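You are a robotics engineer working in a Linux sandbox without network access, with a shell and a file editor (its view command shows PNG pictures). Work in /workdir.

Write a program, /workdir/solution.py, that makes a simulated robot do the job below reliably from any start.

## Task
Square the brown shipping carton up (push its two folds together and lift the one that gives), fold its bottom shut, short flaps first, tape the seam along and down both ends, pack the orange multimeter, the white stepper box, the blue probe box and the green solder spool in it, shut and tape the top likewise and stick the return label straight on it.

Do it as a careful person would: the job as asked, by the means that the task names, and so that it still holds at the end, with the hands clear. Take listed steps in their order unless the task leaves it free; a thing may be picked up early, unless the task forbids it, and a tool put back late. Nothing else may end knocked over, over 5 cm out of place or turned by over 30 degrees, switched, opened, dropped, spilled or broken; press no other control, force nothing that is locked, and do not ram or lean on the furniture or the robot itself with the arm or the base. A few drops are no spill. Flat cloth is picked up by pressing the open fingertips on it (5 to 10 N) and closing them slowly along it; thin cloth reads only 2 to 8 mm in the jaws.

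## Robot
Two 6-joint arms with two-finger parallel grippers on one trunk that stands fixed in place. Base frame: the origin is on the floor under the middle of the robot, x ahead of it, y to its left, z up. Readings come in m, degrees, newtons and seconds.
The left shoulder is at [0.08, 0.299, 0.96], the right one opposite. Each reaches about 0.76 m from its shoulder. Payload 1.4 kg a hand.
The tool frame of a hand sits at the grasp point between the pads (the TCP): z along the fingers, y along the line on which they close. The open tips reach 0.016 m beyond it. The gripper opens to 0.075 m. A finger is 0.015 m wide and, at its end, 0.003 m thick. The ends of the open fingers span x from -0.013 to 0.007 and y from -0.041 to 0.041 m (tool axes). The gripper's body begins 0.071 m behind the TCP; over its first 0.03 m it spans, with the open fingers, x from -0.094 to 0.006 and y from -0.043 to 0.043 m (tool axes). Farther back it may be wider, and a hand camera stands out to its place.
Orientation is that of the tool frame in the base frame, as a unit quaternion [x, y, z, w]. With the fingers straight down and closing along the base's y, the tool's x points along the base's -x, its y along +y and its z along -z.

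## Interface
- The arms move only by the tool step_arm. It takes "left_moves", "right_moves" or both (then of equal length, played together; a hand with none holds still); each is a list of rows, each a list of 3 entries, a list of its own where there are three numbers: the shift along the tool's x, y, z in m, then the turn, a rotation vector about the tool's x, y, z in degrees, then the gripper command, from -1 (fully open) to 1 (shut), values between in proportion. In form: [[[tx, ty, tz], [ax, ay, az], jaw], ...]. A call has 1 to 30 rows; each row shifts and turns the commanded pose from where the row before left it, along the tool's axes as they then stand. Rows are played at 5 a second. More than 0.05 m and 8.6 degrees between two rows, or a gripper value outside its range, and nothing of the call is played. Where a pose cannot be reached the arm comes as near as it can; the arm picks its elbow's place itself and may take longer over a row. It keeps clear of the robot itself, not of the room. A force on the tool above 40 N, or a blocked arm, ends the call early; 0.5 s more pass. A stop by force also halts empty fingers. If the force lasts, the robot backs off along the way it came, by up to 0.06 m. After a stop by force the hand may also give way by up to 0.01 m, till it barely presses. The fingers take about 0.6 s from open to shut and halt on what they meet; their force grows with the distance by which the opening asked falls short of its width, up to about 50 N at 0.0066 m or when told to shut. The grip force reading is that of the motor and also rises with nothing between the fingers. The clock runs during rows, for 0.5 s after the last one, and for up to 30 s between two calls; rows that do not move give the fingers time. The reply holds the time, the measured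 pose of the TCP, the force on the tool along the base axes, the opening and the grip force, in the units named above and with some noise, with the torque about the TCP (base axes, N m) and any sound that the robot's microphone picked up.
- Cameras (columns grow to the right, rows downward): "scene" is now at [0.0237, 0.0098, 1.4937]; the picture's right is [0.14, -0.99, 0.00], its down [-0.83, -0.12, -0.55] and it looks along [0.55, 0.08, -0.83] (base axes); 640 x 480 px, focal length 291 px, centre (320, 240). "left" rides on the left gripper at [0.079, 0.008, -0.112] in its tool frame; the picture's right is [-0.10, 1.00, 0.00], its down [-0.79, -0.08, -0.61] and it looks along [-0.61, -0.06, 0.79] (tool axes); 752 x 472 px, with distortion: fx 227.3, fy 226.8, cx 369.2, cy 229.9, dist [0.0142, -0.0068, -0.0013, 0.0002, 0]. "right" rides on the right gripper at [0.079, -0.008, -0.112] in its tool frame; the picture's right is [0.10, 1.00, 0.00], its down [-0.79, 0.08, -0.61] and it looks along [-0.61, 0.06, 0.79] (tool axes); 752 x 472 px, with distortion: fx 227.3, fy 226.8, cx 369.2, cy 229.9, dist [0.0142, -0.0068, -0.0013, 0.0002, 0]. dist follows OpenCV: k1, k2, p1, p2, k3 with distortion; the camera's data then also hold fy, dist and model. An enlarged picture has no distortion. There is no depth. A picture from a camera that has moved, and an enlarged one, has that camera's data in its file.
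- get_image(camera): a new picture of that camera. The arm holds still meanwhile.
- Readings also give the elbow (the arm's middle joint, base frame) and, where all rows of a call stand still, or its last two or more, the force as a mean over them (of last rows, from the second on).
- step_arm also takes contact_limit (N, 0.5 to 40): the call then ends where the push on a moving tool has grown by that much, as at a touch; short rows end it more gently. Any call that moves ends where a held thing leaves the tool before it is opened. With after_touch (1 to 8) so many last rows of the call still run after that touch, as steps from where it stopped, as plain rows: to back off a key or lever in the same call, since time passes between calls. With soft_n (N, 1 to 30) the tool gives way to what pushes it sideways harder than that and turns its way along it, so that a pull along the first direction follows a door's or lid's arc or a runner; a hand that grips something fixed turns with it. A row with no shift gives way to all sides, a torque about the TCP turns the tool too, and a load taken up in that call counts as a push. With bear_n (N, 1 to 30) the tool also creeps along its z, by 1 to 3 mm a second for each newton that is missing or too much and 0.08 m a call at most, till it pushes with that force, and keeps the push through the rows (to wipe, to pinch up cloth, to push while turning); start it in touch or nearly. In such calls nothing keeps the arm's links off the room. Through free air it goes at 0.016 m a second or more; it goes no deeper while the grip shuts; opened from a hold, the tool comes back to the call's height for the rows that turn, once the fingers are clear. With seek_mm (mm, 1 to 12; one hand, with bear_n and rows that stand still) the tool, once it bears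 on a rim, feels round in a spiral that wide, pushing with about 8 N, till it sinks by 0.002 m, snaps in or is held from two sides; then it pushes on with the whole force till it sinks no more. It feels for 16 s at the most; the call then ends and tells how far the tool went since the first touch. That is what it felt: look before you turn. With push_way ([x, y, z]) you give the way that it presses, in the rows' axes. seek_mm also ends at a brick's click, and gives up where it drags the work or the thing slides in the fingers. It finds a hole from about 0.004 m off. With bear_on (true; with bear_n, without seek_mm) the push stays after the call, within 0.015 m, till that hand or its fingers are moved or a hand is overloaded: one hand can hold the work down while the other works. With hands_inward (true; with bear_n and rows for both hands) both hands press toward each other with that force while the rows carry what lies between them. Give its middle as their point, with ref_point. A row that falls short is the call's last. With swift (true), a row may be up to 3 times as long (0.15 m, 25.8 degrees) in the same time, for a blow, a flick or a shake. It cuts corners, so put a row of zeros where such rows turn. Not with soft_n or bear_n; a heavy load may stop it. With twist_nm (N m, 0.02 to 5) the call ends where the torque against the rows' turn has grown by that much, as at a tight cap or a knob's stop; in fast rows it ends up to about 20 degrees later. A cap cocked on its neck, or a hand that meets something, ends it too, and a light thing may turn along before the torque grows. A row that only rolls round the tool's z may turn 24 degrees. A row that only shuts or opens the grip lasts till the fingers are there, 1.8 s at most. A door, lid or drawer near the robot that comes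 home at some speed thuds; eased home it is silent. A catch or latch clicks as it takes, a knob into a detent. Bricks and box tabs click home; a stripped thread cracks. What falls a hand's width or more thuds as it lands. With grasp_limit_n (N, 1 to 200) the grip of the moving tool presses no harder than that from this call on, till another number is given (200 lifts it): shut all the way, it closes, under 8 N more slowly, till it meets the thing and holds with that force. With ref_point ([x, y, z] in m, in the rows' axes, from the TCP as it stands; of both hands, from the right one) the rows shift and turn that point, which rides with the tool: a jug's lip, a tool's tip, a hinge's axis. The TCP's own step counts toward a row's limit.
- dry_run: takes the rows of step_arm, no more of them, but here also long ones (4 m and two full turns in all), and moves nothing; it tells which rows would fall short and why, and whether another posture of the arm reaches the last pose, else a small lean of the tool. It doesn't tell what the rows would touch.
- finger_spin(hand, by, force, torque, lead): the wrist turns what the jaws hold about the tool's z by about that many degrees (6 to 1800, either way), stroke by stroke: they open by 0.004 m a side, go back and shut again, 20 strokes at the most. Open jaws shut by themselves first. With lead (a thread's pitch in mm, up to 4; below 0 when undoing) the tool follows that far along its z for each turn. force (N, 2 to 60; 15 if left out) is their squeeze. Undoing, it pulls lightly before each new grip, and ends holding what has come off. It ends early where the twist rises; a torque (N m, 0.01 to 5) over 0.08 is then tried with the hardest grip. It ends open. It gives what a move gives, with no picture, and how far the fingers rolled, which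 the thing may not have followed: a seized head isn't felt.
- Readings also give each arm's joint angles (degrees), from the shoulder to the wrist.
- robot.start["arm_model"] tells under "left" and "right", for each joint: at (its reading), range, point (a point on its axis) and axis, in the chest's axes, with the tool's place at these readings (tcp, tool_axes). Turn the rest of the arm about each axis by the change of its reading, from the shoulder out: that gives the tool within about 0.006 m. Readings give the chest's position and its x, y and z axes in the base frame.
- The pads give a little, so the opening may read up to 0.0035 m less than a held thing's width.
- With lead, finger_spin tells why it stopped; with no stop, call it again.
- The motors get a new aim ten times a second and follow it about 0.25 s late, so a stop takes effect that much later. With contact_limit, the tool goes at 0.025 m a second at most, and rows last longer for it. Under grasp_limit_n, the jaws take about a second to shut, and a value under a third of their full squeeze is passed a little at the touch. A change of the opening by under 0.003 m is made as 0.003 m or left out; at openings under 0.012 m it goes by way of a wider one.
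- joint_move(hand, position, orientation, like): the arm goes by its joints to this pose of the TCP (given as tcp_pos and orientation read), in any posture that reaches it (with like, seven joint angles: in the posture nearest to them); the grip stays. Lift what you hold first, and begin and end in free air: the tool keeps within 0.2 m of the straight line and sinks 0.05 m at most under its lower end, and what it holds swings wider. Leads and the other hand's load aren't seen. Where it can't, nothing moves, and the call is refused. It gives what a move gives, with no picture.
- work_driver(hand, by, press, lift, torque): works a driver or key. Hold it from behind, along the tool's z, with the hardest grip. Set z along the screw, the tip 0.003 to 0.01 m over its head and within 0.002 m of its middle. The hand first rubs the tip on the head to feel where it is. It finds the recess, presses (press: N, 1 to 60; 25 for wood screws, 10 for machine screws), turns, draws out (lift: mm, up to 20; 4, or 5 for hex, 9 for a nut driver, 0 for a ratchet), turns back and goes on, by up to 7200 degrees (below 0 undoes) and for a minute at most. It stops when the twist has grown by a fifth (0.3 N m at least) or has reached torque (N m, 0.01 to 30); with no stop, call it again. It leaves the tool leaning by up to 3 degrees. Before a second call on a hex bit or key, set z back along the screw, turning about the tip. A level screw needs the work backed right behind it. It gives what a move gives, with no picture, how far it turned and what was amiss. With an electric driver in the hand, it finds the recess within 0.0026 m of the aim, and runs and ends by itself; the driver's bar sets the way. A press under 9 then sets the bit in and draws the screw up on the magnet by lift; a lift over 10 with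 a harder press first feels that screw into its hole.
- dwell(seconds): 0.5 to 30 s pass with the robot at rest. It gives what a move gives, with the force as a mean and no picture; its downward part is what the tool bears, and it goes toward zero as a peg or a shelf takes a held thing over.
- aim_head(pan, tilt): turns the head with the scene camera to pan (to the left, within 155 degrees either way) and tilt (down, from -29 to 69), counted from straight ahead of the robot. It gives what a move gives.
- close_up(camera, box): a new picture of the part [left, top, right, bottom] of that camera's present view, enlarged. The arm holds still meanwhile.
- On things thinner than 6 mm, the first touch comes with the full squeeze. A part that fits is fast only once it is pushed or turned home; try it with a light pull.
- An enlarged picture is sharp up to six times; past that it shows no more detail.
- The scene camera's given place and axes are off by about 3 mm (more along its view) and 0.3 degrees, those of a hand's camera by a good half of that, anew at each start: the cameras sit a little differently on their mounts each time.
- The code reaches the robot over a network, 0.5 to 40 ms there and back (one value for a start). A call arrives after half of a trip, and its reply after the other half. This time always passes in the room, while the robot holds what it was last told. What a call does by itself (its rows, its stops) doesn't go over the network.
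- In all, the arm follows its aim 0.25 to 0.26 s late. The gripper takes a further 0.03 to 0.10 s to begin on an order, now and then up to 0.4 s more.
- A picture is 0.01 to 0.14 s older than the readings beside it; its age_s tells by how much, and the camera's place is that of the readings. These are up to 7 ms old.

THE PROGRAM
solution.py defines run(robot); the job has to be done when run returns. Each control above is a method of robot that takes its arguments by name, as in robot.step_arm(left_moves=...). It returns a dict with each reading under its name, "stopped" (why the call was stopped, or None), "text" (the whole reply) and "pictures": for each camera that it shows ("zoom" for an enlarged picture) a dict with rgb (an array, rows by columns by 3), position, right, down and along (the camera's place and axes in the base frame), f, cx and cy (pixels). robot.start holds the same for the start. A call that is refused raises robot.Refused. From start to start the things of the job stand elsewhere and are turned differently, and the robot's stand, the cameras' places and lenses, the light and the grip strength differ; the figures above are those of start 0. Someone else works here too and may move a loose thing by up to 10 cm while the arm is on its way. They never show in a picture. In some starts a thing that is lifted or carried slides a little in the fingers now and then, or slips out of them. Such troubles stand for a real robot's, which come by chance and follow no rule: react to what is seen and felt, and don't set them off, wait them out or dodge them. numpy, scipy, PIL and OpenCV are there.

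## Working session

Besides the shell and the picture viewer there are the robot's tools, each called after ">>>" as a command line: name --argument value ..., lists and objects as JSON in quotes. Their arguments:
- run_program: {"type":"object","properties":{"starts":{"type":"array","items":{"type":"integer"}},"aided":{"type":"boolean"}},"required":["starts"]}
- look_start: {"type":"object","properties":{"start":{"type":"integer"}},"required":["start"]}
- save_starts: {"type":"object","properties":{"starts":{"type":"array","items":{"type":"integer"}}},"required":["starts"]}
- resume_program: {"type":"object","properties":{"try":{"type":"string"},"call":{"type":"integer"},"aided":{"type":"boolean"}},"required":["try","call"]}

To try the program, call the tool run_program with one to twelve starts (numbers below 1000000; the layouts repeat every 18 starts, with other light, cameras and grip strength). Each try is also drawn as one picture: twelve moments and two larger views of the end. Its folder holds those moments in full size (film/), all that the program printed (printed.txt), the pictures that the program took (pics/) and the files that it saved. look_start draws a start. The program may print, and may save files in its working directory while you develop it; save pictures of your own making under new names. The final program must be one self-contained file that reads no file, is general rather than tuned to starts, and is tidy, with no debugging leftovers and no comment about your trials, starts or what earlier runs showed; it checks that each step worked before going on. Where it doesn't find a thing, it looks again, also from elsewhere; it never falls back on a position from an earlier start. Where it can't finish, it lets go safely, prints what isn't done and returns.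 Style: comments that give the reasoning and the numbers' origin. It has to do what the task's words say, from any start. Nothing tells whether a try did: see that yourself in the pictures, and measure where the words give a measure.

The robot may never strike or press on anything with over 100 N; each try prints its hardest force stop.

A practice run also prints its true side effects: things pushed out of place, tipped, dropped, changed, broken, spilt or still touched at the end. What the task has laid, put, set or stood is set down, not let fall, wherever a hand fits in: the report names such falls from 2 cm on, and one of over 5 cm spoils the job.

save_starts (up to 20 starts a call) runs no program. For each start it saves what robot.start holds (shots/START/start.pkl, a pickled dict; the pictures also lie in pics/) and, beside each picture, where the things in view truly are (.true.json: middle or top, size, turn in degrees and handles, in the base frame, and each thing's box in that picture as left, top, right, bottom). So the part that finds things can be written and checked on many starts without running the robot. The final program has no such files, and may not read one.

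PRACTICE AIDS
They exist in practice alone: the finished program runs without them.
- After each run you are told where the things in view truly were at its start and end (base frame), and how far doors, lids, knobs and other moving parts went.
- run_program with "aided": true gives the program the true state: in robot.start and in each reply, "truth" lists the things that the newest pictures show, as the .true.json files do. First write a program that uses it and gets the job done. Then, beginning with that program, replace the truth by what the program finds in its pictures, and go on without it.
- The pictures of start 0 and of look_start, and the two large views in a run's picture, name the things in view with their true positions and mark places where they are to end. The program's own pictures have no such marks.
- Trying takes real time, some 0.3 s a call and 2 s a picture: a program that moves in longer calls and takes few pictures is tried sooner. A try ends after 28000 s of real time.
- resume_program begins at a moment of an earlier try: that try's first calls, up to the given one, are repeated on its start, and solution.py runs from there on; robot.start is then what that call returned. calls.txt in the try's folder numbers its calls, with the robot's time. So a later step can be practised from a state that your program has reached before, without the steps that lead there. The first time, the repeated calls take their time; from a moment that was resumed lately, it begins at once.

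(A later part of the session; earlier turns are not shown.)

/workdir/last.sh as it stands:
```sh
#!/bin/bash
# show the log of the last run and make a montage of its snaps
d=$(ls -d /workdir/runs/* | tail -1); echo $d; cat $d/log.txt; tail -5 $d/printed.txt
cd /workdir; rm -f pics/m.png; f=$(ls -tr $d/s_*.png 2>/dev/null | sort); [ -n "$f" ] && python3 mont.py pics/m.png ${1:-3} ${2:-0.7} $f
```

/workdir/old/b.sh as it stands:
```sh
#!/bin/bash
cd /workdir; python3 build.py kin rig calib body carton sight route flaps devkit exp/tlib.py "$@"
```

View /workdir/pics/m.png

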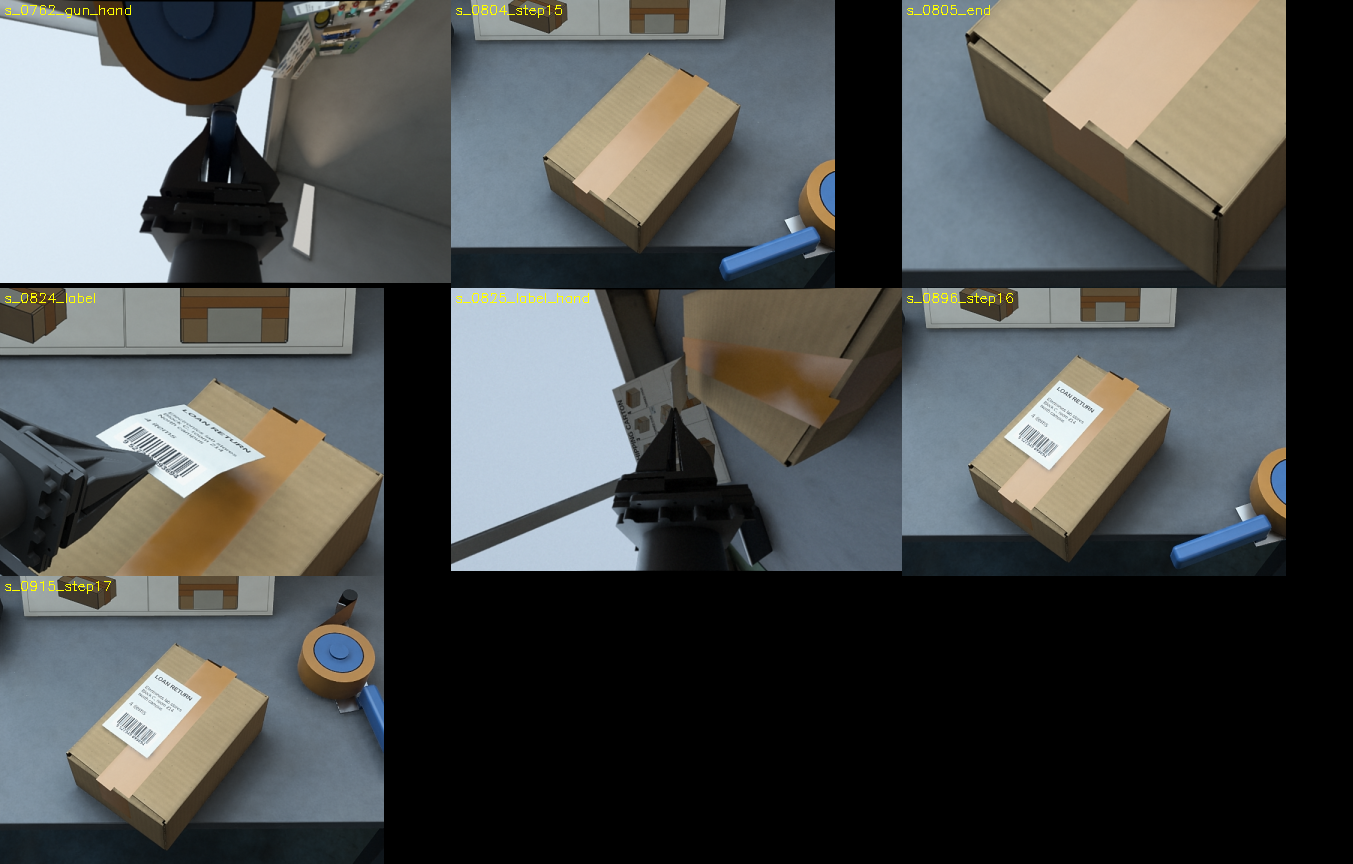

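```bash
cd /workdir && ls && wc -l src/*.py && cat b.sh d.sh l.sh && cat src/main.py
```

```text
b.sh
boxfit.py
build.py
d.sh
dev.py
dry.sh
exp
fake.py
fitm.py
fitm2.py
handview.py
kin_test.py
l.sh
last.sh
lay.py
match.py
mont.py
o0.txt
o1.txt
old
pd.py
pfit.py
pics
runs
sfm.py
shots
solution.py
solution_dry.py
src
src_old1
start0
stiff.py
t1.py
t10.py
t11.py
t12.py
t13.py
t14.py
t15.py
t16.py
t17.py
t18.py
t19.py
t2.py
t20.py
t21.py
t22.py
t3.py
t4.py
t5.py
t6.py
t7.py
t8.py
t9.py
tf1.py
tf2.py
tg1.py
tg2.py
tg3.py
tg4.py
tm1.py
tm2.py
tm3.py
tm4.py
tm5.py
tp1.py
truthtab.py
tt2.py
world.py
    72 src/body.py
   104 src/calib.py
    65 src/carton.py
   129 src/devkit.py
   186 src/find.py
   120 src/flaps.py
   121 src/kin.py
    99 src/label.py
   112 src/main.py
   137 src/pack.py
   297 src/rig.py
    87 src/route.py
   322 src/shape.py
   159 src/sight.py
   186 src/tape.py
   120 src/things.py
  2316 total
#!/bin/bash
cd /workdir; python3 build.py kin rig body carton things route calib sight find shape flaps tape pack label main "$@"
#!/bin/bash
# ./d.sh 'python settings' [extra files]: dev build
cd /workdir; echo "$1" > exp/set.py; shift; ./b.sh devkit "$@" exp/set.py
#!/bin/bash
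/workdir/last.sh ${1:-3} ${2:-0.6} | cut -c1-${3:-190} | sed 's/\/see_carton:[0-9]*//; s/\. / /g; s/\.\]/]/g; s/  */ /g; s/\[ /[/g'
from label import *


def touch_table(rig):
    """The cameras leave the heights a few millimetres off: each hand feels for the table near the carton."""
    heights = {}
    for hand in HANDS:
        def finger(x, y, z):
            return tool((x, y, TABLE + z), (0.2, 0, -1))

        places = [(x, SIDE[hand] * y) for x, y in product(np.arange(0.3, 0.6, 0.025), np.arange(0, 0.45, 0.025)) if on_table(rig, x, SIDE[hand] * y, 0.02)]
        place = best_way(rig, [(30 * np.hypot(x - 0.45, y), hand, [finger(x, y, 0)], (x, y)) for x, y in places], skip=("table",), enough=(12, 0.02))
        need(place, "the %s hand finds no bare table" % hand)
        travel(rig, hand, finger(*place, 0.05), SHUT)
        rig.reach({hand: finger(*place, 0.012)})
        rig.move({hand: [finger(*place, -0.008)] * 2}, speed=0.003, push={hand: -3 * UP})
        heights[hand] = apply(rig.at(hand), TIP)[2] - TABLE
        rig.move({hand: finger(*place, 0.05)}, push={hand: NO_PUSH})
        park(rig, hand)
    mean = np.mean(list(heights.values()))
    rig.shift_frame(-mean * UP)
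    for hand, height in heights.items():
        rig.arm[hand].base = rig.arm[hand].base + (mean - height) * UP


def get_bearings(rig):
    for hand in HANDS:
        rig.swing(hand, parked(hand))
    rig.reply = rig.robot.aim_head(pan=0, tilt=52)
    rig.overview = rig.look("scene")
    tiles = [look_at(rig, point, 0.29) for point in ((0.62, 0.36, 0.78), (0.62, 0.05, 0.8), (0.62, -0.3, 0.78))]
    need(calibrate(rig, tiles, survey(rig))[0] < 1, "the cameras and the arms do not agree")
    find_all(rig)


def find_all(rig):
    rig.overview = rig.look("scene")
    survey_table(rig)
    leaflet = find_anywhere(rig, "leaflet", Leaflet(0, 0, 0), lambda x, y: on_table(rig, x, y, 0.25), 15)
    # Its drawings have the carton's colour.
    rig.drawings = grown((tint(rig, rig.overview, "card", None) > 0) & painted(rig.overview, [(leaflet.blocks()[0], 1)]), 1)
    find_anywhere(rig, "carton", Carton(0, 0, 0, -88, lying=True), lambda x, y: on_table(rig, x, y, 0.03), 45)
    for name in ("gun", "feeder", *ITEMS):
        find(rig, name)
    choose_place(rig)


def choose_place(rig):
    # The carton is worked on as near as lets it stand wholly on the table, and a little to the right for the gun's sake.
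    rig.place = np.clip(rig.table_edge + 0.125, 0.445, 0.47), -0.03


def clear_hands(rig):
    """After a mishap: let go of the carton, set down what is carried, and take both hands away."""
    for hand in HANDS:
        arm = rig.arm[hand]
        if arm.held in ("gun", *ITEMS) and rig.width(hand) < 0.01:
            arm.empty()
        if not np.allclose(rig.goal(hand), parked(hand), atol=0.01):
            rig.press({hand: NO_PUSH}, may_stop=True)
            if arm.jaw == SHUT and not arm.held and rig.width(hand) > 0.001:
                rig.open(hand, min(MAX_OPENING, rig.width(hand) + 0.02))
            rig.move({hand: shifted(rig.goal(hand), 0.05 * UP - 0.03 * rig.goal(hand)[:3, 2])}, speed=0.012, may_stop=True)
    for hand in sorted(HANDS, key=lambda hand: bool(rig.arm[hand].held)):
        if rig.arm[hand].held == "gun":
            put_gun(rig, gun_rest(rig))
        elif rig.arm[hand].held in ITEMS:
            lay_ready(rig, hand, *rig.carried)
        park(rig, hand)


def shut_top_short_flaps(rig):
    if rig.world["carton"].left < 45:
        turn_open_carton(rig, work_place(rig, -0.015, 0.03, 0.0))
    shut_short_flaps(rig)


def job():
    def shutting(end):
        return [("crease the %s's long flaps" % end, shut_long_flaps), ("tape the " + end, tape_seam)]

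    return [("feel for the table", touch_table), ("square the carton up", square_up), ("stand it up, bottom on top", stand_up),
            ("lay the tape gun ready", lay_gun_ready), ("fold the bottom's short flaps", shut_short_flaps), *shutting("bottom"),
            ("tip the carton over", tip_over), ("stand it on its bottom", stand_up),
            *[("pack the " + name, partial(pack, name=name)) for name in ITEMS],
            ("fold the top's short flaps", shut_top_short_flaps), *shutting("top"),
            ("stick the label on", stick_label), ("put the tape gun back", put_gun_back)]


def attempt(rig, step, tries=3):
    """Every step starts from what it sees, so after a mishap it can simply be begun again."""
    for left in reversed(range(tries)):
        try:
            look_round(rig)
            return step(rig)
        except Failed as mishap:
            print("mishap:", mishap)
            clear_hands(rig)
            if not left:
                raise


def run(robot):
    rig, steps = Rig(robot), job()
    try:
        get_bearings(rig)
        while steps:
            attempt(rig, steps[0][1])
            del steps[0]
        print("done")
    except (Failed, robot.Refused) as reason:
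        print("stopped because %s; not done: %s" % (reason, "; ".join(name for name, _ in steps)))
```

```bash
cd /workdir && cat src/rig.py
```

```text
from kin import *

HANDS = ("left", "right")
OPEN, SHUT = -1.0, 1.0
MAX_OPENING = 0.075
TABLE = 0.74

# Joint friction leaves each motor this many degrees short of its command; the gears' play loses a little more.
DEAD_BAND = vec(0.5, 1.5, 1.0, 1.35, 0.9, 0.8)
SAG = vec(0, -0.25, -0.2, 0, 0, 0)
STIFFNESS = np.radians(vec(80, 80, 80, 10, 10, 10))  # N m per degree
PLAY = vec(0.2, 0.07, 0.03, 0.05, 0.08, 0.06)
TIP = vec(0, 0, 0.016)
NO_PUSH = np.zeros(3)


def jaw_for(width):
    return float(np.clip(1 - 2 * width / MAX_OPENING, -1, 1))


class Failed(Exception):
    """A step that cannot be finished."""


def need(condition, otherwise):
    if not condition:
        raise Failed(otherwise)


class Camera:
    """A picture with its pinhole model (the lens distortion is taken out)."""

    def __init__(self, picture):
        self.rgb = np.ascontiguousarray(picture["rgb"])
        self.K = np.array([[picture["f"], 0, picture["cx"] - 0.5], [0, picture.get("fy", picture["f"]), picture["cy"] - 0.5], [0, 0, 1.0]])
        if picture.get("dist") is not None and np.any(picture["dist"]):
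            self.rgb = cv2.undistort(self.rgb, self.K, np.asarray(picture["dist"], float))
        R = np.column_stack([picture["right"], picture["down"], picture["along"]])
        self.T = pose(picture["position"], Rotation.from_matrix(R).as_matrix())

    def project(self, points):
        c = apply(inv(self.T), points) @ self.K.T
        return c[..., :2] / np.maximum(c[..., 2:], 1e-6)

    def own_rays(self, pixels):
        pixels = np.asarray(pixels, float)
        rays = np.concatenate([pixels, np.ones(pixels.shape[:-1] + (1,))], -1) @ np.linalg.inv(self.K).T
        return rays / np.linalg.norm(rays, axis=-1, keepdims=True)

    def rays(self, pixels):
        return self.own_rays(pixels) @ self.T[:3, :3].T

    def on_plane(self, pixels, point, normal=UP):
        rays = self.rays(pixels)
        return self.T[:3, 3] + rays * (((np.asarray(point) - self.T[:3, 3]) @ normal) / (rays @ normal))[..., None]

    def at_height(self, pixels, z):
        return self.on_plane(pixels, (0, 0, z))


def small_pose(x):
    """A pose from a shift (m) and a rotation vector (degrees)."""
    return pose(x[:3], Rotation.from_rotvec(np.radians(x[3:6])).as_matrix())


class Arm:
    """One arm: its errors (found by calibrate) and what it was last told."""

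    def __init__(self, hand, aim):
        self.hand = hand
        self.zero, self.base, self.mount = np.zeros(6), np.zeros(3), np.eye(4)
        self.aim, self.goal, self.jaw = aim, aim, OPEN
        self.heading, self.trim = np.zeros(6), np.zeros(6)
        self.push, self.push_at, self.weight_at, self.bend = NO_PUSH, TIP, TIP, np.zeros(6)
        self.empty()

    def empty(self):
        self.held, self.grasp, self.load, self.weight = None, None, np.zeros((0, 4)), 0.0

    def hold(self, name, blocks, grasp):
        """Note a carried thing: its blocks, and the tool's pose, both in the thing's own frame."""
        self.held, self.grasp, self.load = name, grasp, np.vstack([block.balls(grasp) for block in blocks])

    def true_pose(self, q, heading):
        return pose(self.base) @ links(self.hand, q + self.zero - PLAY * heading)[-1]

    def joints_for(self, T):
        return solve_joints(self.hand, pose(-self.base) @ T)[0] - self.zero

    def margin(self, T):
        """Degrees that the tightest joint has to spare at this true pose."""
        q, spare = solve_joints(self.hand, pose(-self.base) @ T)
        q = q - self.zero
        return min(spare + 6, np.min(q - JOINT_LOW), np.min(JOINT_HIGH - q))

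    def eased(self, T):
        """The pose itself if it is in reach, or else pitched about the fingertips by as little as will do."""
        if self.margin(T) > 0:
            return T
        tip = apply(T, TIP)
        across = np.cross(UP, tip - vec(YAW_AXIS_X, SIDE[self.hand] * YAW_AXIS_Y, 0))
        pitched = (pose(tip, rot(across, angle)) @ pose(-tip) @ T for angle in sorted(range(-40, 41), key=abs))
        return next((P for P in pitched if self.margin(P) > 0), T)

    def command_for(self, T, push):
        """The pose to command so that the tool comes to rest at T: each joint is led by its dead band."""
        T = self.eased(T)
        q = self.joints_for(T)
        change = q - self.joints_for(self.goal)
        self.heading = np.clip(self.heading + change / 0.15, -1, 1)
        self.trim = self.trim * np.exp(-np.abs(change).max() / 30)
        self.goal, self.push = T, push
        torque = joint_torques(self.hand, q, self.push_at, self.push) + joint_torques(self.hand, q, self.weight_at, self.weight * UP)
        self.bend = torque / STIFFNESS
        q = q + (DEAD_BAND + PLAY) * self.heading + SAG + self.bend + self.trim
        return links(self.hand, np.clip(q, JOINT_LOW + 0.5, JOINT_HIGH - 0.5))[-1]


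class Rig:
    """The robot, moved and read in true base-frame poses."""

    def __init__(self, robot):
        self.robot, self.reply = robot, robot.start
        self.arm = {h: Arm(h, self.read(h)) for h in HANDS}
        self.head_mount, self.offset = np.eye(4), np.zeros(3)
        self.world, self.gun_home, self.heard = {}, None, ""

    def read(self, hand):
        return pose(self.reply[hand + "_tcp_pos"], Rotation.from_quat(self.reply[hand + "_orientation"]).as_matrix())

    def joints(self, hand):
        return np.array(self.reply[hand + "_joint angles"])[[0, 1, 3, 4, 5, 6]]

    def lag(self, hand):
        return solve_joints(hand, self.arm[hand].aim)[0] - self.joints(hand)

    def at(self, hand):
        """Where the tool truly is."""
        q = solve_joints(hand, self.read(hand))[0]
        return self.arm[hand].true_pose((q + self.joints(hand)) / 2, np.tanh(2 * self.lag(hand) / DEAD_BAND))

    def goal(self, hand):
        return self.arm[hand].goal

    def miss(self, hand):
        """How far the point that does the pushing is from where it should be."""
        return apply(self.at(hand), self.arm[hand].push_at) - apply(self.goal(hand), self.arm[hand].push_at)

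    def force(self, hand):
        return np.array(self.reply.get(hand + "_mean force", self.reply[hand + "_wrist_force"]))

    def width(self, hand):
        return self.reply[hand + "_width"]

    def sounds(self):
        """What was heard during the moves since this was last asked."""
        heard, self.heard = self.heard, ""
        return heard

    def is_free(self, hand):
        """It neither pinches nor presses anything."""
        arm = self.arm[hand]
        return not arm.push.any() and (arm.held or arm.jaw < SHUT or self.width(hand) < 0.001)

    def move(self, paths, jaws=None, speed=0.03, turn=6.0, push=None, may_stop=False):
        """Move each hand straight through its poses (equally many), speed metres and turn degrees a row at most,
        while the force that it exerts changes to push."""
        paths = {h: [p] if np.ndim(p) == 2 else list(p) for h, p in paths.items()}
        for h, jaw in (jaws or {}).items():
            self.arm[h].jaw = jaw
        fine, shares = self.subdivide({h: [self.goal(h)] + paths[h] for h in paths}, speed, turn)
        aims = {}
        for h in paths:
            arm, count = self.arm[h], len(paths[h])
            wanted = np.asarray((push or {}).get(h, arm.push), float)
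            pushes = np.linspace(arm.push, wanted, count + 1) if wanted.ndim == 1 else np.vstack([arm.push, wanted])
            pushes = np.column_stack([np.interp(shares, range(count + 1), part) for part in pushes.T])
            aims[h] = [arm.aim] + [arm.command_for(T, force) for T, force in zip(fine[h], pushes)]
        rows = self.subdivide(aims, 0.049, 8.4)[0]
        for first in range(0, len(next(iter(rows.values()))), 30):
            moves = {}
            for h in rows:
                arm = self.arm[h]
                moves[h + "_moves"] = []
                for T in rows[h][first:first + 30]:
                    step, arm.aim = inv(arm.aim) @ T, T
                    moves[h + "_moves"].append([step[:3, 3].tolist(), rotvec(step[:3, :3]).tolist(), arm.jaw])
            self.reply = self.robot.step_arm(**moves)
            self.heard += self.reply["text"].partition("heard:")[2].partition("\n")[0]
            if self.reply["stopped"]:
                for h in rows:
                    self.restart(h)
                need(may_stop, self.reply["stopped"])
                return False
            for h in rows:
                if h + " hand out of reach" in self.reply["text"]:
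                    self.go_to_aim(h)
        return True

    @staticmethod
    def subdivide(paths, speed, turn):
        fine, shares = {h: [] for h in paths}, []
        for k in range(1, len(next(iter(paths.values())))):
            gaps = [inv(path[k - 1]) @ path[k] for path in paths.values()]
            count = max(max(np.linalg.norm(g[:3, 3]) / speed, np.linalg.norm(rotvec(g[:3, :3])) / turn) for g in gaps)
            count = max(1, int(np.ceil(count - 1e-6)))
            for h, path in paths.items():
                fine[h] += [blend(path[k - 1], path[k], (i + 1) / count) for i in range(count)]
            shares += [k - 1 + (i + 1) / count for i in range(count)]
        return fine, shares

    def restart(self, hand):
        """After a stop the robot goes on from where the tool stands."""
        arm = self.arm[hand]
        arm.aim = self.read(hand)
        arm.goal, arm.heading, arm.trim, arm.push = self.at(hand), np.zeros(6), np.zeros(6), np.zeros(3)

    def reach(self, paths, jaws=None, within=0.0015, **options):
        """Move as above, ease to a halt, and trim the commands until the tools stand at their goals."""
        paths = {h: [self.goal(h)] + ([p] if np.ndim(p) == 2 else list(p)) for h, p in paths.items()}
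        length = max(max(np.linalg.norm(p[-1][:3, 3] - p[-2][:3, 3]) for p in paths.values()), 1e-6)
        ease = [1 - left / length for left in (0.025, 0.01, 0.003) if left < 0.8 * length] + [1, 1]
        self.move({h: p[1:-1] + [blend(p[-2], p[-1], s) for s in ease] for h, p in paths.items()}, jaws, **options)
        self.settle(*paths, within=within)

    def settle(self, *hands, within=0.0015, tries=3):
        for _ in range(tries):
            off = [h for h in hands if np.linalg.norm(self.at(h)[:3, 3] - self.goal(h)[:3, 3]) > within]
            if not off:
                break
            for h in off:
                arm = self.arm[h]
                miss = arm.joints_for(arm.goal) - arm.joints_for(self.at(h))
                # A joint that has to go on gets its miss added; one that has to turn back first crosses its dead band.
                lag, far = self.lag(h) - SAG - arm.bend, np.abs(miss) > 0.1
                onward = lag * np.sign(miss) > 0.6 * DEAD_BAND
                change = np.where(far, np.where(onward, miss, miss + 0.9 * DEAD_BAND * np.sign(miss) - lag), 0)
                heading = np.where(far, np.sign(miss), arm.heading)
                arm.trim = np.clip(arm.trim + change - (DEAD_BAND + PLAY) * (heading - arm.heading), -3, 3)
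                arm.heading = heading
            self.move({h: [self.goal(h)] * 3 for h in off})

    def swing(self, hand, T):
        """A long way through free air, by the joints."""
        arm = self.arm[hand]
        arm.trim = np.zeros(6)
        arm.aim = arm.command_for(T, np.zeros(3))
        self.go_to_aim(hand)

    def go_to_aim(self, hand):
        """Rows are relative, so one that falls short spoils all later ones until the pose is given outright."""
        aim = self.arm[hand].aim
        self.reply = self.robot.joint_move(hand=hand, position=aim[:3, 3].tolist(), orientation=Rotation.from_matrix(aim[:3, :3]).as_quat().tolist(),
                                           like=np.insert(solve_joints(hand, aim)[0], 2, 0.0).tolist())
        if self.reply["stopped"]:
            self.restart(hand)
            raise Failed(self.reply["stopped"])

    def shift_frame(self, shift):
        """Count all places from now on as this much farther along the base's axes."""
        self.offset = self.offset + shift
        for arm in self.arm.values():
            arm.base, arm.goal = arm.base + shift, pose(shift) @ arm.goal

    def press(self, pushes, rows=3, **options):
        """Stay in place and change the forces that the hands exert."""
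        return self.move({h: [self.goal(h)] * rows for h in pushes}, push=pushes, **options)

    def shut(self, hand):
        """Shut the jaws (they take up to 1.1 s) and give the width of what they hold."""
        self.move({hand: [self.goal(hand)] * 6}, {hand: SHUT})
        return self.width(hand)

    def open(self, hand, width):
        """Open the jaws; the first call may end early as the held thing leaves them."""
        for may_stop in (True, False):
            if self.move({hand: [self.goal(hand)] * 3}, {hand: jaw_for(width)}, may_stop=may_stop):
                break
        self.arm[hand].empty()

    def look(self, name, box=None):
        """A picture, or an enlarged part of it, with the camera's true pose."""
        if box is None:
            cam = Camera(self.robot.get_image(camera=name)["pictures"][name])
        else:
            cam = Camera(self.robot.close_up(camera=name, box=[int(round(v)) for v in box])["pictures"]["zoom"])
        if name == "scene":
            cam.T = pose(self.offset) @ cam.T @ self.head_mount
        else:
            cam.T = self.at(name) @ inv(self.read(name)) @ cam.T @ self.arm[name].mount
        return cam


def tool(tip, along, camera_side=(-1, 0, -1), lead=0.016):
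    """The tool pose that puts the fingertips (lead beyond the TCP) at tip, pointing along."""
    R = axes(along, camera_side)
    return pose(np.asarray(tip, float) - lead * R[:, 2], R)
```

```bash
cd /workdir && cat src/body.py src/carton.py src/things.py src/route.py
```

```text
from rig import *

# One finger's outline in the tool frame, measured in side views of the hand: x, z and the thickness there.
FINGER = np.array([(0.005, 0.016, 0.003), (-0.008, 0.016, 0.003), (-0.03, -0.008, 0.008), (-0.06, -0.04, 0.018), (-0.095, -0.056, 0.022),
                   (-0.095, -0.071, 0.022), (0.005, -0.071, 0.022), (0.005, -0.053, 0.022), (0.005, -0.005, 0.007), (0.005, 0.016, 0.003)])


def beads(points, radius, gap):
    """Balls (x, y, z, radius) strung along a line of points."""
    points = np.asarray(points, float)
    centres = np.vstack([np.linspace(a, b, 2 + int(np.linalg.norm(b - a) / gap)) for a, b in zip(points, points[1:])])
    return np.column_stack([centres, np.full(len(centres), radius)])


@cache
def hand_balls(hand, width):
    """The gripper as balls in the tool frame: fingers, plate, motor and camera."""
    parts = []
    for side in (1, -1):
        for out in (0, 1):
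            parts.append(beads([(x, side * (width / 2 + out * thick), z) for x, z, thick in FINGER], 0.0, 0.012))
    parts.append(beads([(-0.087, -0.036, -0.079), (-0.002, -0.036, -0.079), (-0.002, 0.036, -0.079), (-0.087, 0.036, -0.079), (-0.087, -0.036, -0.079)], 0.008, 0.012))
    parts.append(beads([(-0.044, 0, -0.1), (-0.044, 0, -0.175)], 0.033, 0.02))
    parts.append(beads([(-0.07, 0, -0.098), (-0.082, 0, -0.098)], 0.018, 0.02))
    parts.append(beads([(-0.01, 0, -0.124), (0.07, 0.008 * SIDE[hand], -0.124)], 0.005, 0.012))
    parts.append([(0.081, 0.008 * SIDE[hand], -0.121, 0.016)])
    return np.vstack(parts)


def moved_balls(T, balls):
    return np.column_stack([apply(T, balls[:, :3]), balls[:, 3]])


def arm_balls(hand, T, own):
    """The whole arm as balls in the base frame, with the tool, whose own balls are given, at T."""
    frames = links(hand, solve_joints(hand, T)[0])
    wrist_motor = apply(frames[3], [(WRIST_LINK, 0, 0.04), (WRIST_LINK, 0, 0.07)])
    elbow, wrist = frames[2][:3, 3], frames[3][:3, 3]
    return np.vstack([moved_balls(T, own), beads(wrist_motor, 0.031, 0.03), beads([apply(frames[2], (0.04, 0, FOREARM_RISE)), wrist], 0.04, 0.03),
                      beads([frames[1][:3, 3], elbow], 0.045, 0.04)])


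class Block:
    """A box, its upright edges rounded if need be (as far as to a cylinder)."""

    def __init__(self, name, T, size, rounding=0.0):
        self.name, self.T, self.half, self.rounding = name, T, np.asarray(size, float) / 2, rounding
        reach = np.abs(T[:3, :3]) @ self.half
        self.low, self.high = T[:3, 3] - reach, T[:3, 3] + reach

    @cached_property
    def corners(self):
        turn = np.radians(np.arange(0, 360, 15) + 7.5) if self.rounding else np.radians((45, 135, 225, 315))
        round_ = np.column_stack([np.cos(turn), np.sin(turn)])
        flat = np.sign(round_) * (self.half[:2] - self.rounding) + self.rounding * round_
        return apply(self.T, np.column_stack([np.tile(flat, (2, 1)), np.repeat((-self.half[2], self.half[2]), len(flat))]))

    def balls(self, T):
        """Its upright edges, as balls in the frame T."""
        return np.column_stack([apply(inv(T), self.corners), np.zeros(len(self.corners))])

    def distance(self, balls):
        d = np.abs(apply(inv(self.T), balls[:, :3])) - self.half
        flat = d[:, :2] + self.rounding
        d = np.column_stack([np.linalg.norm(np.maximum(flat, 0), axis=1) + np.minimum(flat.max(1), 0) - self.rounding, d[:, 2]])
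        return np.linalg.norm(np.maximum(d, 0), axis=1) + np.minimum(d.max(1), 0) - balls[:, 3]


def clearance(balls, blocks, far=0.06):
    """The least gap between the balls and the blocks; gaps beyond far all count as that."""
    low, high = (balls[:, :3] - balls[:, 3:]).min(0) - far, (balls[:, :3] + balls[:, 3:]).max(0) + far
    return min([far] + [block.distance(balls).min() for block in blocks if (block.high > low).all() and (block.low < high).all()])
from body import *

# The carton, measured to the middle of its card: half length, half width, wall height, flap length, card thickness.
HALF_L, HALF_W, WALL, FLAP, CARD = 0.1115, 0.0768, 0.091, 0.076, 0.0035
# The short flaps hinge one card lower than the long ones.
SHORT_DROP = 0.004
# Each wall and its flap are named by where they stand; this is the way out of the carton there.
OUT = {"far": AHEAD, "near": -AHEAD, "left": LEFT, "right": -LEFT}


@dataclass
class Carton:
    """The carton as a tube that may shear. Its frame T lies in the middle of the rim that is being worked on, with y
    along the seam and z out of that end: upwards, or towards the robot while it lies on its near wall."""
    x: float
    y: float
    yaw: float
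    skew: float = 0.0  # degrees from square; below 0 the far wall stands to the right of the near one
    lying: bool = False
    under: float = 0.0  # the flaps of the other end; a flap is at 0 in line with its wall and at 90 when shut
    far: float = 0.0
    near: float = 0.0
    left: float = 0.0
    right: float = 0.0
    colour, turns = "card", 180

    @property
    def T(self):
        if self.lying:
            height = CARD / 2 + HALF_W * np.cos(np.radians(self.skew))
            return pose((self.x, self.y, TABLE + height), rot(UP, self.yaw) @ rot(LEFT, -90)) @ pose(WALL / 2 * UP)
        return pose((self.x, self.y, TABLE + WALL + (CARD / 2 if self.under else FLAP)), rot(UP, self.yaw))

    def way(self, x=0.0, y=0.0, z=0.0):
        return self.T[:3, :3] @ vec(x, y, z)

    def flap(self, name, angle=0.0):
        """A frame in the middle of the hinge with z along the flap, in the carton's own axes where the flap is upright."""
        shear, out = rot(UP, self.skew), OUT[name]
        hinge = pose(HALF_W * shear @ out) if out[0] else pose(HALF_L * out - SHORT_DROP * UP, shear)
        return self.T @ hinge @ pose(R=rot(np.cross(out, UP), angle))

    def on_flap(self, name, angle, r, off=0.0, along=0.0):
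        """The point r from the hinge, off the flap's middle plane outwards, and along the hinge from its middle."""
        return apply(self.flap(name, angle), r * UP + off * OUT[name] + along * np.abs(np.cross(UP, OUT[name])))

    def blocks(self):
        blocks = []
        for name, out in OUT.items():
            flat = vec(CARD, 2 * HALF_L, 0) if out[0] else vec(2 * HALF_W, CARD, 0)
            drop, slots = (0.0, -0.009 * LEFT) if out[0] else (SHORT_DROP, -0.009 * AHEAD)
            lower_hinge = self.flap(name) @ pose((2 * drop - WALL) * UP, rot(np.cross(out, UP), 180 - self.under))
            blocks += [Block(name + " wall", self.flap(name) @ pose((drop - WALL / 2) * UP), flat + (WALL - 2 * drop) * UP),
                       Block(name + " flap", self.flap(name, getattr(self, name)) @ pose(FLAP / 2 * UP), flat + slots + FLAP * UP),
                       Block(name + " lower flap", lower_hinge @ pose(FLAP / 2 * UP), flat + slots + FLAP * UP)]
        return blocks

    def marks(self):
        return [(block, 1) for block in self.blocks()]


def leaning(frame, tip, toward_y, toward_x=0.0, roll=0.0, own=TIP):
    """A hand over tip (a base-frame point) with its jaws along the frame's x and its camera towards y, then rolled and leant."""
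    R = frame[:3, :3] @ rot(LEFT, toward_x) @ rot(AHEAD, -toward_y) @ axes(-UP, LEFT) @ rot(UP, roll)
    return pose(np.asarray(tip, float) - R @ own, R)
from carton import *

# Sizes in m, measured on the things: the first is the one that the jaws span.
ITEMS = {"multimeter": (0.056, 0.11, 0.031), "stepper box": (0.052, 0.052, 0.038), "probe box": (0.04, 0.07, 0.024), "spool": (0.052, 0.052, 0.028)}
LABEL_LENGTH, LABEL_WIDTH, FEEDER_HEIGHT = 0.114, 0.076, 0.075
# The tape gun's frame is in the middle of its handle: x towards the roller, z along the roller's axis.
HANDLE_WIDTH, ROLLER, ROLLER_RADIUS = 0.022, vec(0.229, -0.033, 0), 0.012
ROLL, ROLL_RADIUS = vec(0.123, 0.027, 0), 0.054


def patch(T, height, length, width, rounding=0.0):
    return Block("patch", T @ pose(height * UP), (length, width, 0), rounding)


class Fixed:
    def __init__(self, *blocks):
        self.parts = list(blocks)

    def blocks(self):
        return self.parts


@dataclass
class Loose:
    """A thing that lies on the table. Its marks, painted in their order, show where it has its colour (1) or not (0)."""
    x: float
    y: float
    yaw: float
    height = 0.0

    @property
    def T(self):
        return pose((self.x, self.y, TABLE + self.height), rot(UP, self.yaw))


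@dataclass
class Item(Loose):
    name: str = ""
    size: tuple = ()

    def blocks(self):
        return [Block(self.name, self.T @ pose(self.size[2] / 2 * UP), self.size, self.size[0] / 2 * (self.name == "spool"))]

    @property
    def colour(self):
        return {"multimeter": "orange", "stepper box": "white", "probe box": "blue", "spool": "green"}[self.name]

    @property
    def turns(self):
        """It looks the same when turned by this much."""
        return {"multimeter": 180, "stepper box": 90, "probe box": 180, "spool": 0}[self.name]

    def marks(self):
        T, (length, width, height) = self.T, self.size
        if self.name == "multimeter":
            return [(Block("case", T @ pose(0.0135 * UP), (length, width, 0.023), 0.005), 1), (patch(T, 0.027, 0.047, 0.101), 0)]
        if self.name == "probe box":
            return [(self.blocks()[0], 1), (patch(T, height, 0.034, 0.042), 0)]
        if self.name == "spool":
            return [(patch(T, 0.002, length, width, length / 2), 1), (Block("wire", T @ pose(height / 2 * UP), (0.045, 0.045, 0.024), 0.0225), 0),
                    (patch(T, height, length, width, length / 2), 1), (patch(T, height, 0.034, 0.034, 0.017), 0)]
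        return [(patch(T, height, length, width), 1)]


class Feeder(Loose):
    """Its frame is in the middle of the label, with x away from the end that juts out."""
    height, colour, turns = FEEDER_HEIGHT, "white", 180

    def marks(self):
        return [(patch(self.T, 0, LABEL_LENGTH, LABEL_WIDTH), 1)]

    def blocks(self):
        return [Block("label", self.T, (LABEL_LENGTH, LABEL_WIDTH, 0.001)),
                Block("feeder", self.T @ pose((0.026, 0, -FEEDER_HEIGHT / 2)), (0.118, 0.12, FEEDER_HEIGHT), 0.006)]


def gun_blocks(T):
    return [Block("roll", T @ pose(ROLL), (2 * ROLL_RADIUS, 2 * ROLL_RADIUS, 0.054), ROLL_RADIUS),
            Block("handle", T, (0.125, HANDLE_WIDTH, 0.028)), Block("head", T @ pose((0.21, -0.02, 0)), (0.07, 0.05, 0.056))]


def gun_marks(T):
    roll, handle, _ = gun_blocks(T)
    return [(handle, 1), (roll, 0), (patch(roll.T, 0.025, 0.073, 0.073, 0.0365), 1)]


class Gun(Loose):
    """It lies on the flat of its roll."""
    height, colour, turns = 0.031, "blue", 360

    def marks(self):
        return gun_marks(self.T)

    def blocks(self):
        return gun_blocks(self.T)


class Leaflet(Loose):
    """A board that leans back by 28 degrees; its frame is in the middle of its foot."""
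    colour, turns = "foot", 360

    def blocks(self):
        return [Block("leaflet", self.T @ pose(R=rot(LEFT, 28)) @ pose((0.002, 0, 0.15)), (0.004, 0.42, 0.3)), Block("prop", self.T @ pose((0.1, 0, 0.01)), (0.19, 0.42, 0.02))]

    def marks(self):
        return [(patch(self.T, 0, 0.012, 0.42), 1)]


def apart(thing, blocks):
    """The gap between a thing and the nearest of the blocks, from the corners of either."""
    def corners(blocks):
        return np.pad(np.vstack([block.corners for block in blocks]), ((0, 0), (0, 1)))

    own = thing.blocks()
    return min(clearance(corners(own), blocks), clearance(corners(blocks), own))


def on_top(world, *skip):
    """The blocks of all that stands on the table."""
    return [block for name, thing in world.items() if name not in ("table", "trunk") + skip for block in thing.blocks()]
from things import *


def other(hand):
    return "left" if hand == "right" else "right"


class Room:
    """What one arm, and the thing in its hand, has to keep clear of just now."""

    def __init__(self, rig, hand, width=None, skip=()):
        self.hand, self.arm = hand, rig.arm[hand]
        self.own = np.vstack([hand_balls(hand, rig.width(hand) if width is None else width), self.arm.load])
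        self.blocks = [block for name, thing in rig.world.items() if name not in skip for block in thing.blocks()]
        second = other(hand)
        self.second = arm_balls(second, rig.goal(second), np.vstack([hand_balls(second, rig.width(second)), rig.arm[second].load]))

    def gap(self, T):
        balls = arm_balls(self.hand, T, self.own)
        apart = cdist(balls[:, :3], self.second[:, :3]) - balls[:, 3:] - self.second[:, 3]
        return min(clearance(balls, self.blocks), apart.min())


def joint_path(arm, postures):
    """Tool poses along straight lines in joint space, about 0.025 m or 5 degrees apart."""
    path = []
    for a, b in zip(postures, postures[1:]):
        count = 1 + int(np.max(np.abs(b - a) / (3, 3, 3, 5, 5, 6)))
        path += [arm.true_pose(q, 0) for q in np.linspace(a, b, count + 1)[1:]]
    return path


def travel(rig, hand, T, jaw=None, speed=0.045, wanted=0.035):
    """A long way through free air. Tipping the whole arm back about its shoulder lifts the hand over what is in the
    way, and drawing the elbow in takes it round; both are used as little as will do."""
    arm = rig.arm[hand]
    T = arm.eased(T)
    need(arm.margin(T) > -2, "a pose is out of the %s arm's reach" % hand)
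    room = Room(rig, hand)
    start, end = arm.joints_for(arm.goal), arm.joints_for(T)
    ends = room.gap(arm.goal), room.gap(T)
    best = (-np.inf, None)
    for first, last, drawn_in in sorted(product((0, 8, 18, 30), (0, 8, 18, 30), (0, 30)), key=sum):
        vias = [np.clip(q + vec(0, -back - drawn_in, drawn_in, 0, 0, 0), JOINT_LOW + 3, JOINT_HIGH - 3) for q, back in ((start, first), (end, last))]
        path = joint_path(arm, [start, *vias, end])
        score = np.inf
        for P in path:
            # Near either end the gap need only grow with the distance from that end.
            due = min(wanted, *(gap - 0.003 + 0.3 * np.linalg.norm(P[:3, 3] - E[:3, 3]) for gap, E in zip(ends, (arm.goal, T))))
            score = min(score, room.gap(P) - due)
            if score < best[0]:
                break
        if score > best[0]:
            best = (score, path)
        if score >= 0:
            break
    need(best[0] > -0.02, "the %s arm finds no free way" % hand)
    rig.move({hand: best[1]}, None if jaw is None else {hand: jaw}, speed=speed, turn=speed * 180, push={hand: NO_PUSH})


def parked(hand):
    """High and to the side, out of the head camera's view of the table."""
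    return pose((0.24, SIDE[hand] * 0.56, 1.06), axes((0.3, SIDE[hand] * 0.3, -1), (-1, 0, 0)))


def park(rig, *hands):
    for hand in hands:
        if not np.allclose(rig.goal(hand), parked(hand), atol=0.01):
            travel(rig, hand, parked(hand))


def best_way(rig, ways, width=0.0, skip=(), enough=(12, 0.012)):
    """Of the ways (cost, hand, poses, result), the one that best keeps the joints off their limits and the arm off
    other things: a degree or a millimetre short of enough counts as one unit of cost. None if there is none."""
    rooms = {hand: Room(rig, hand, width, skip) for hand in HANDS}
    best = (np.inf, None)
    for cost, hand, poses, result in sorted(ways, key=lambda way: way[0]):
        if cost >= best[0]:
            break
        margin = min(rig.arm[hand].margin(T) for T in poses)
        cost += max(0, enough[0] - margin)
        if margin > 0 and cost < best[0]:
            gap = min(rooms[hand].gap(T) for T in poses)
            cost += 1000 * max(0, enough[1] - gap)
            if gap > 0.002 and cost < best[0]:
                best = (cost, result)
    return best[1]
```

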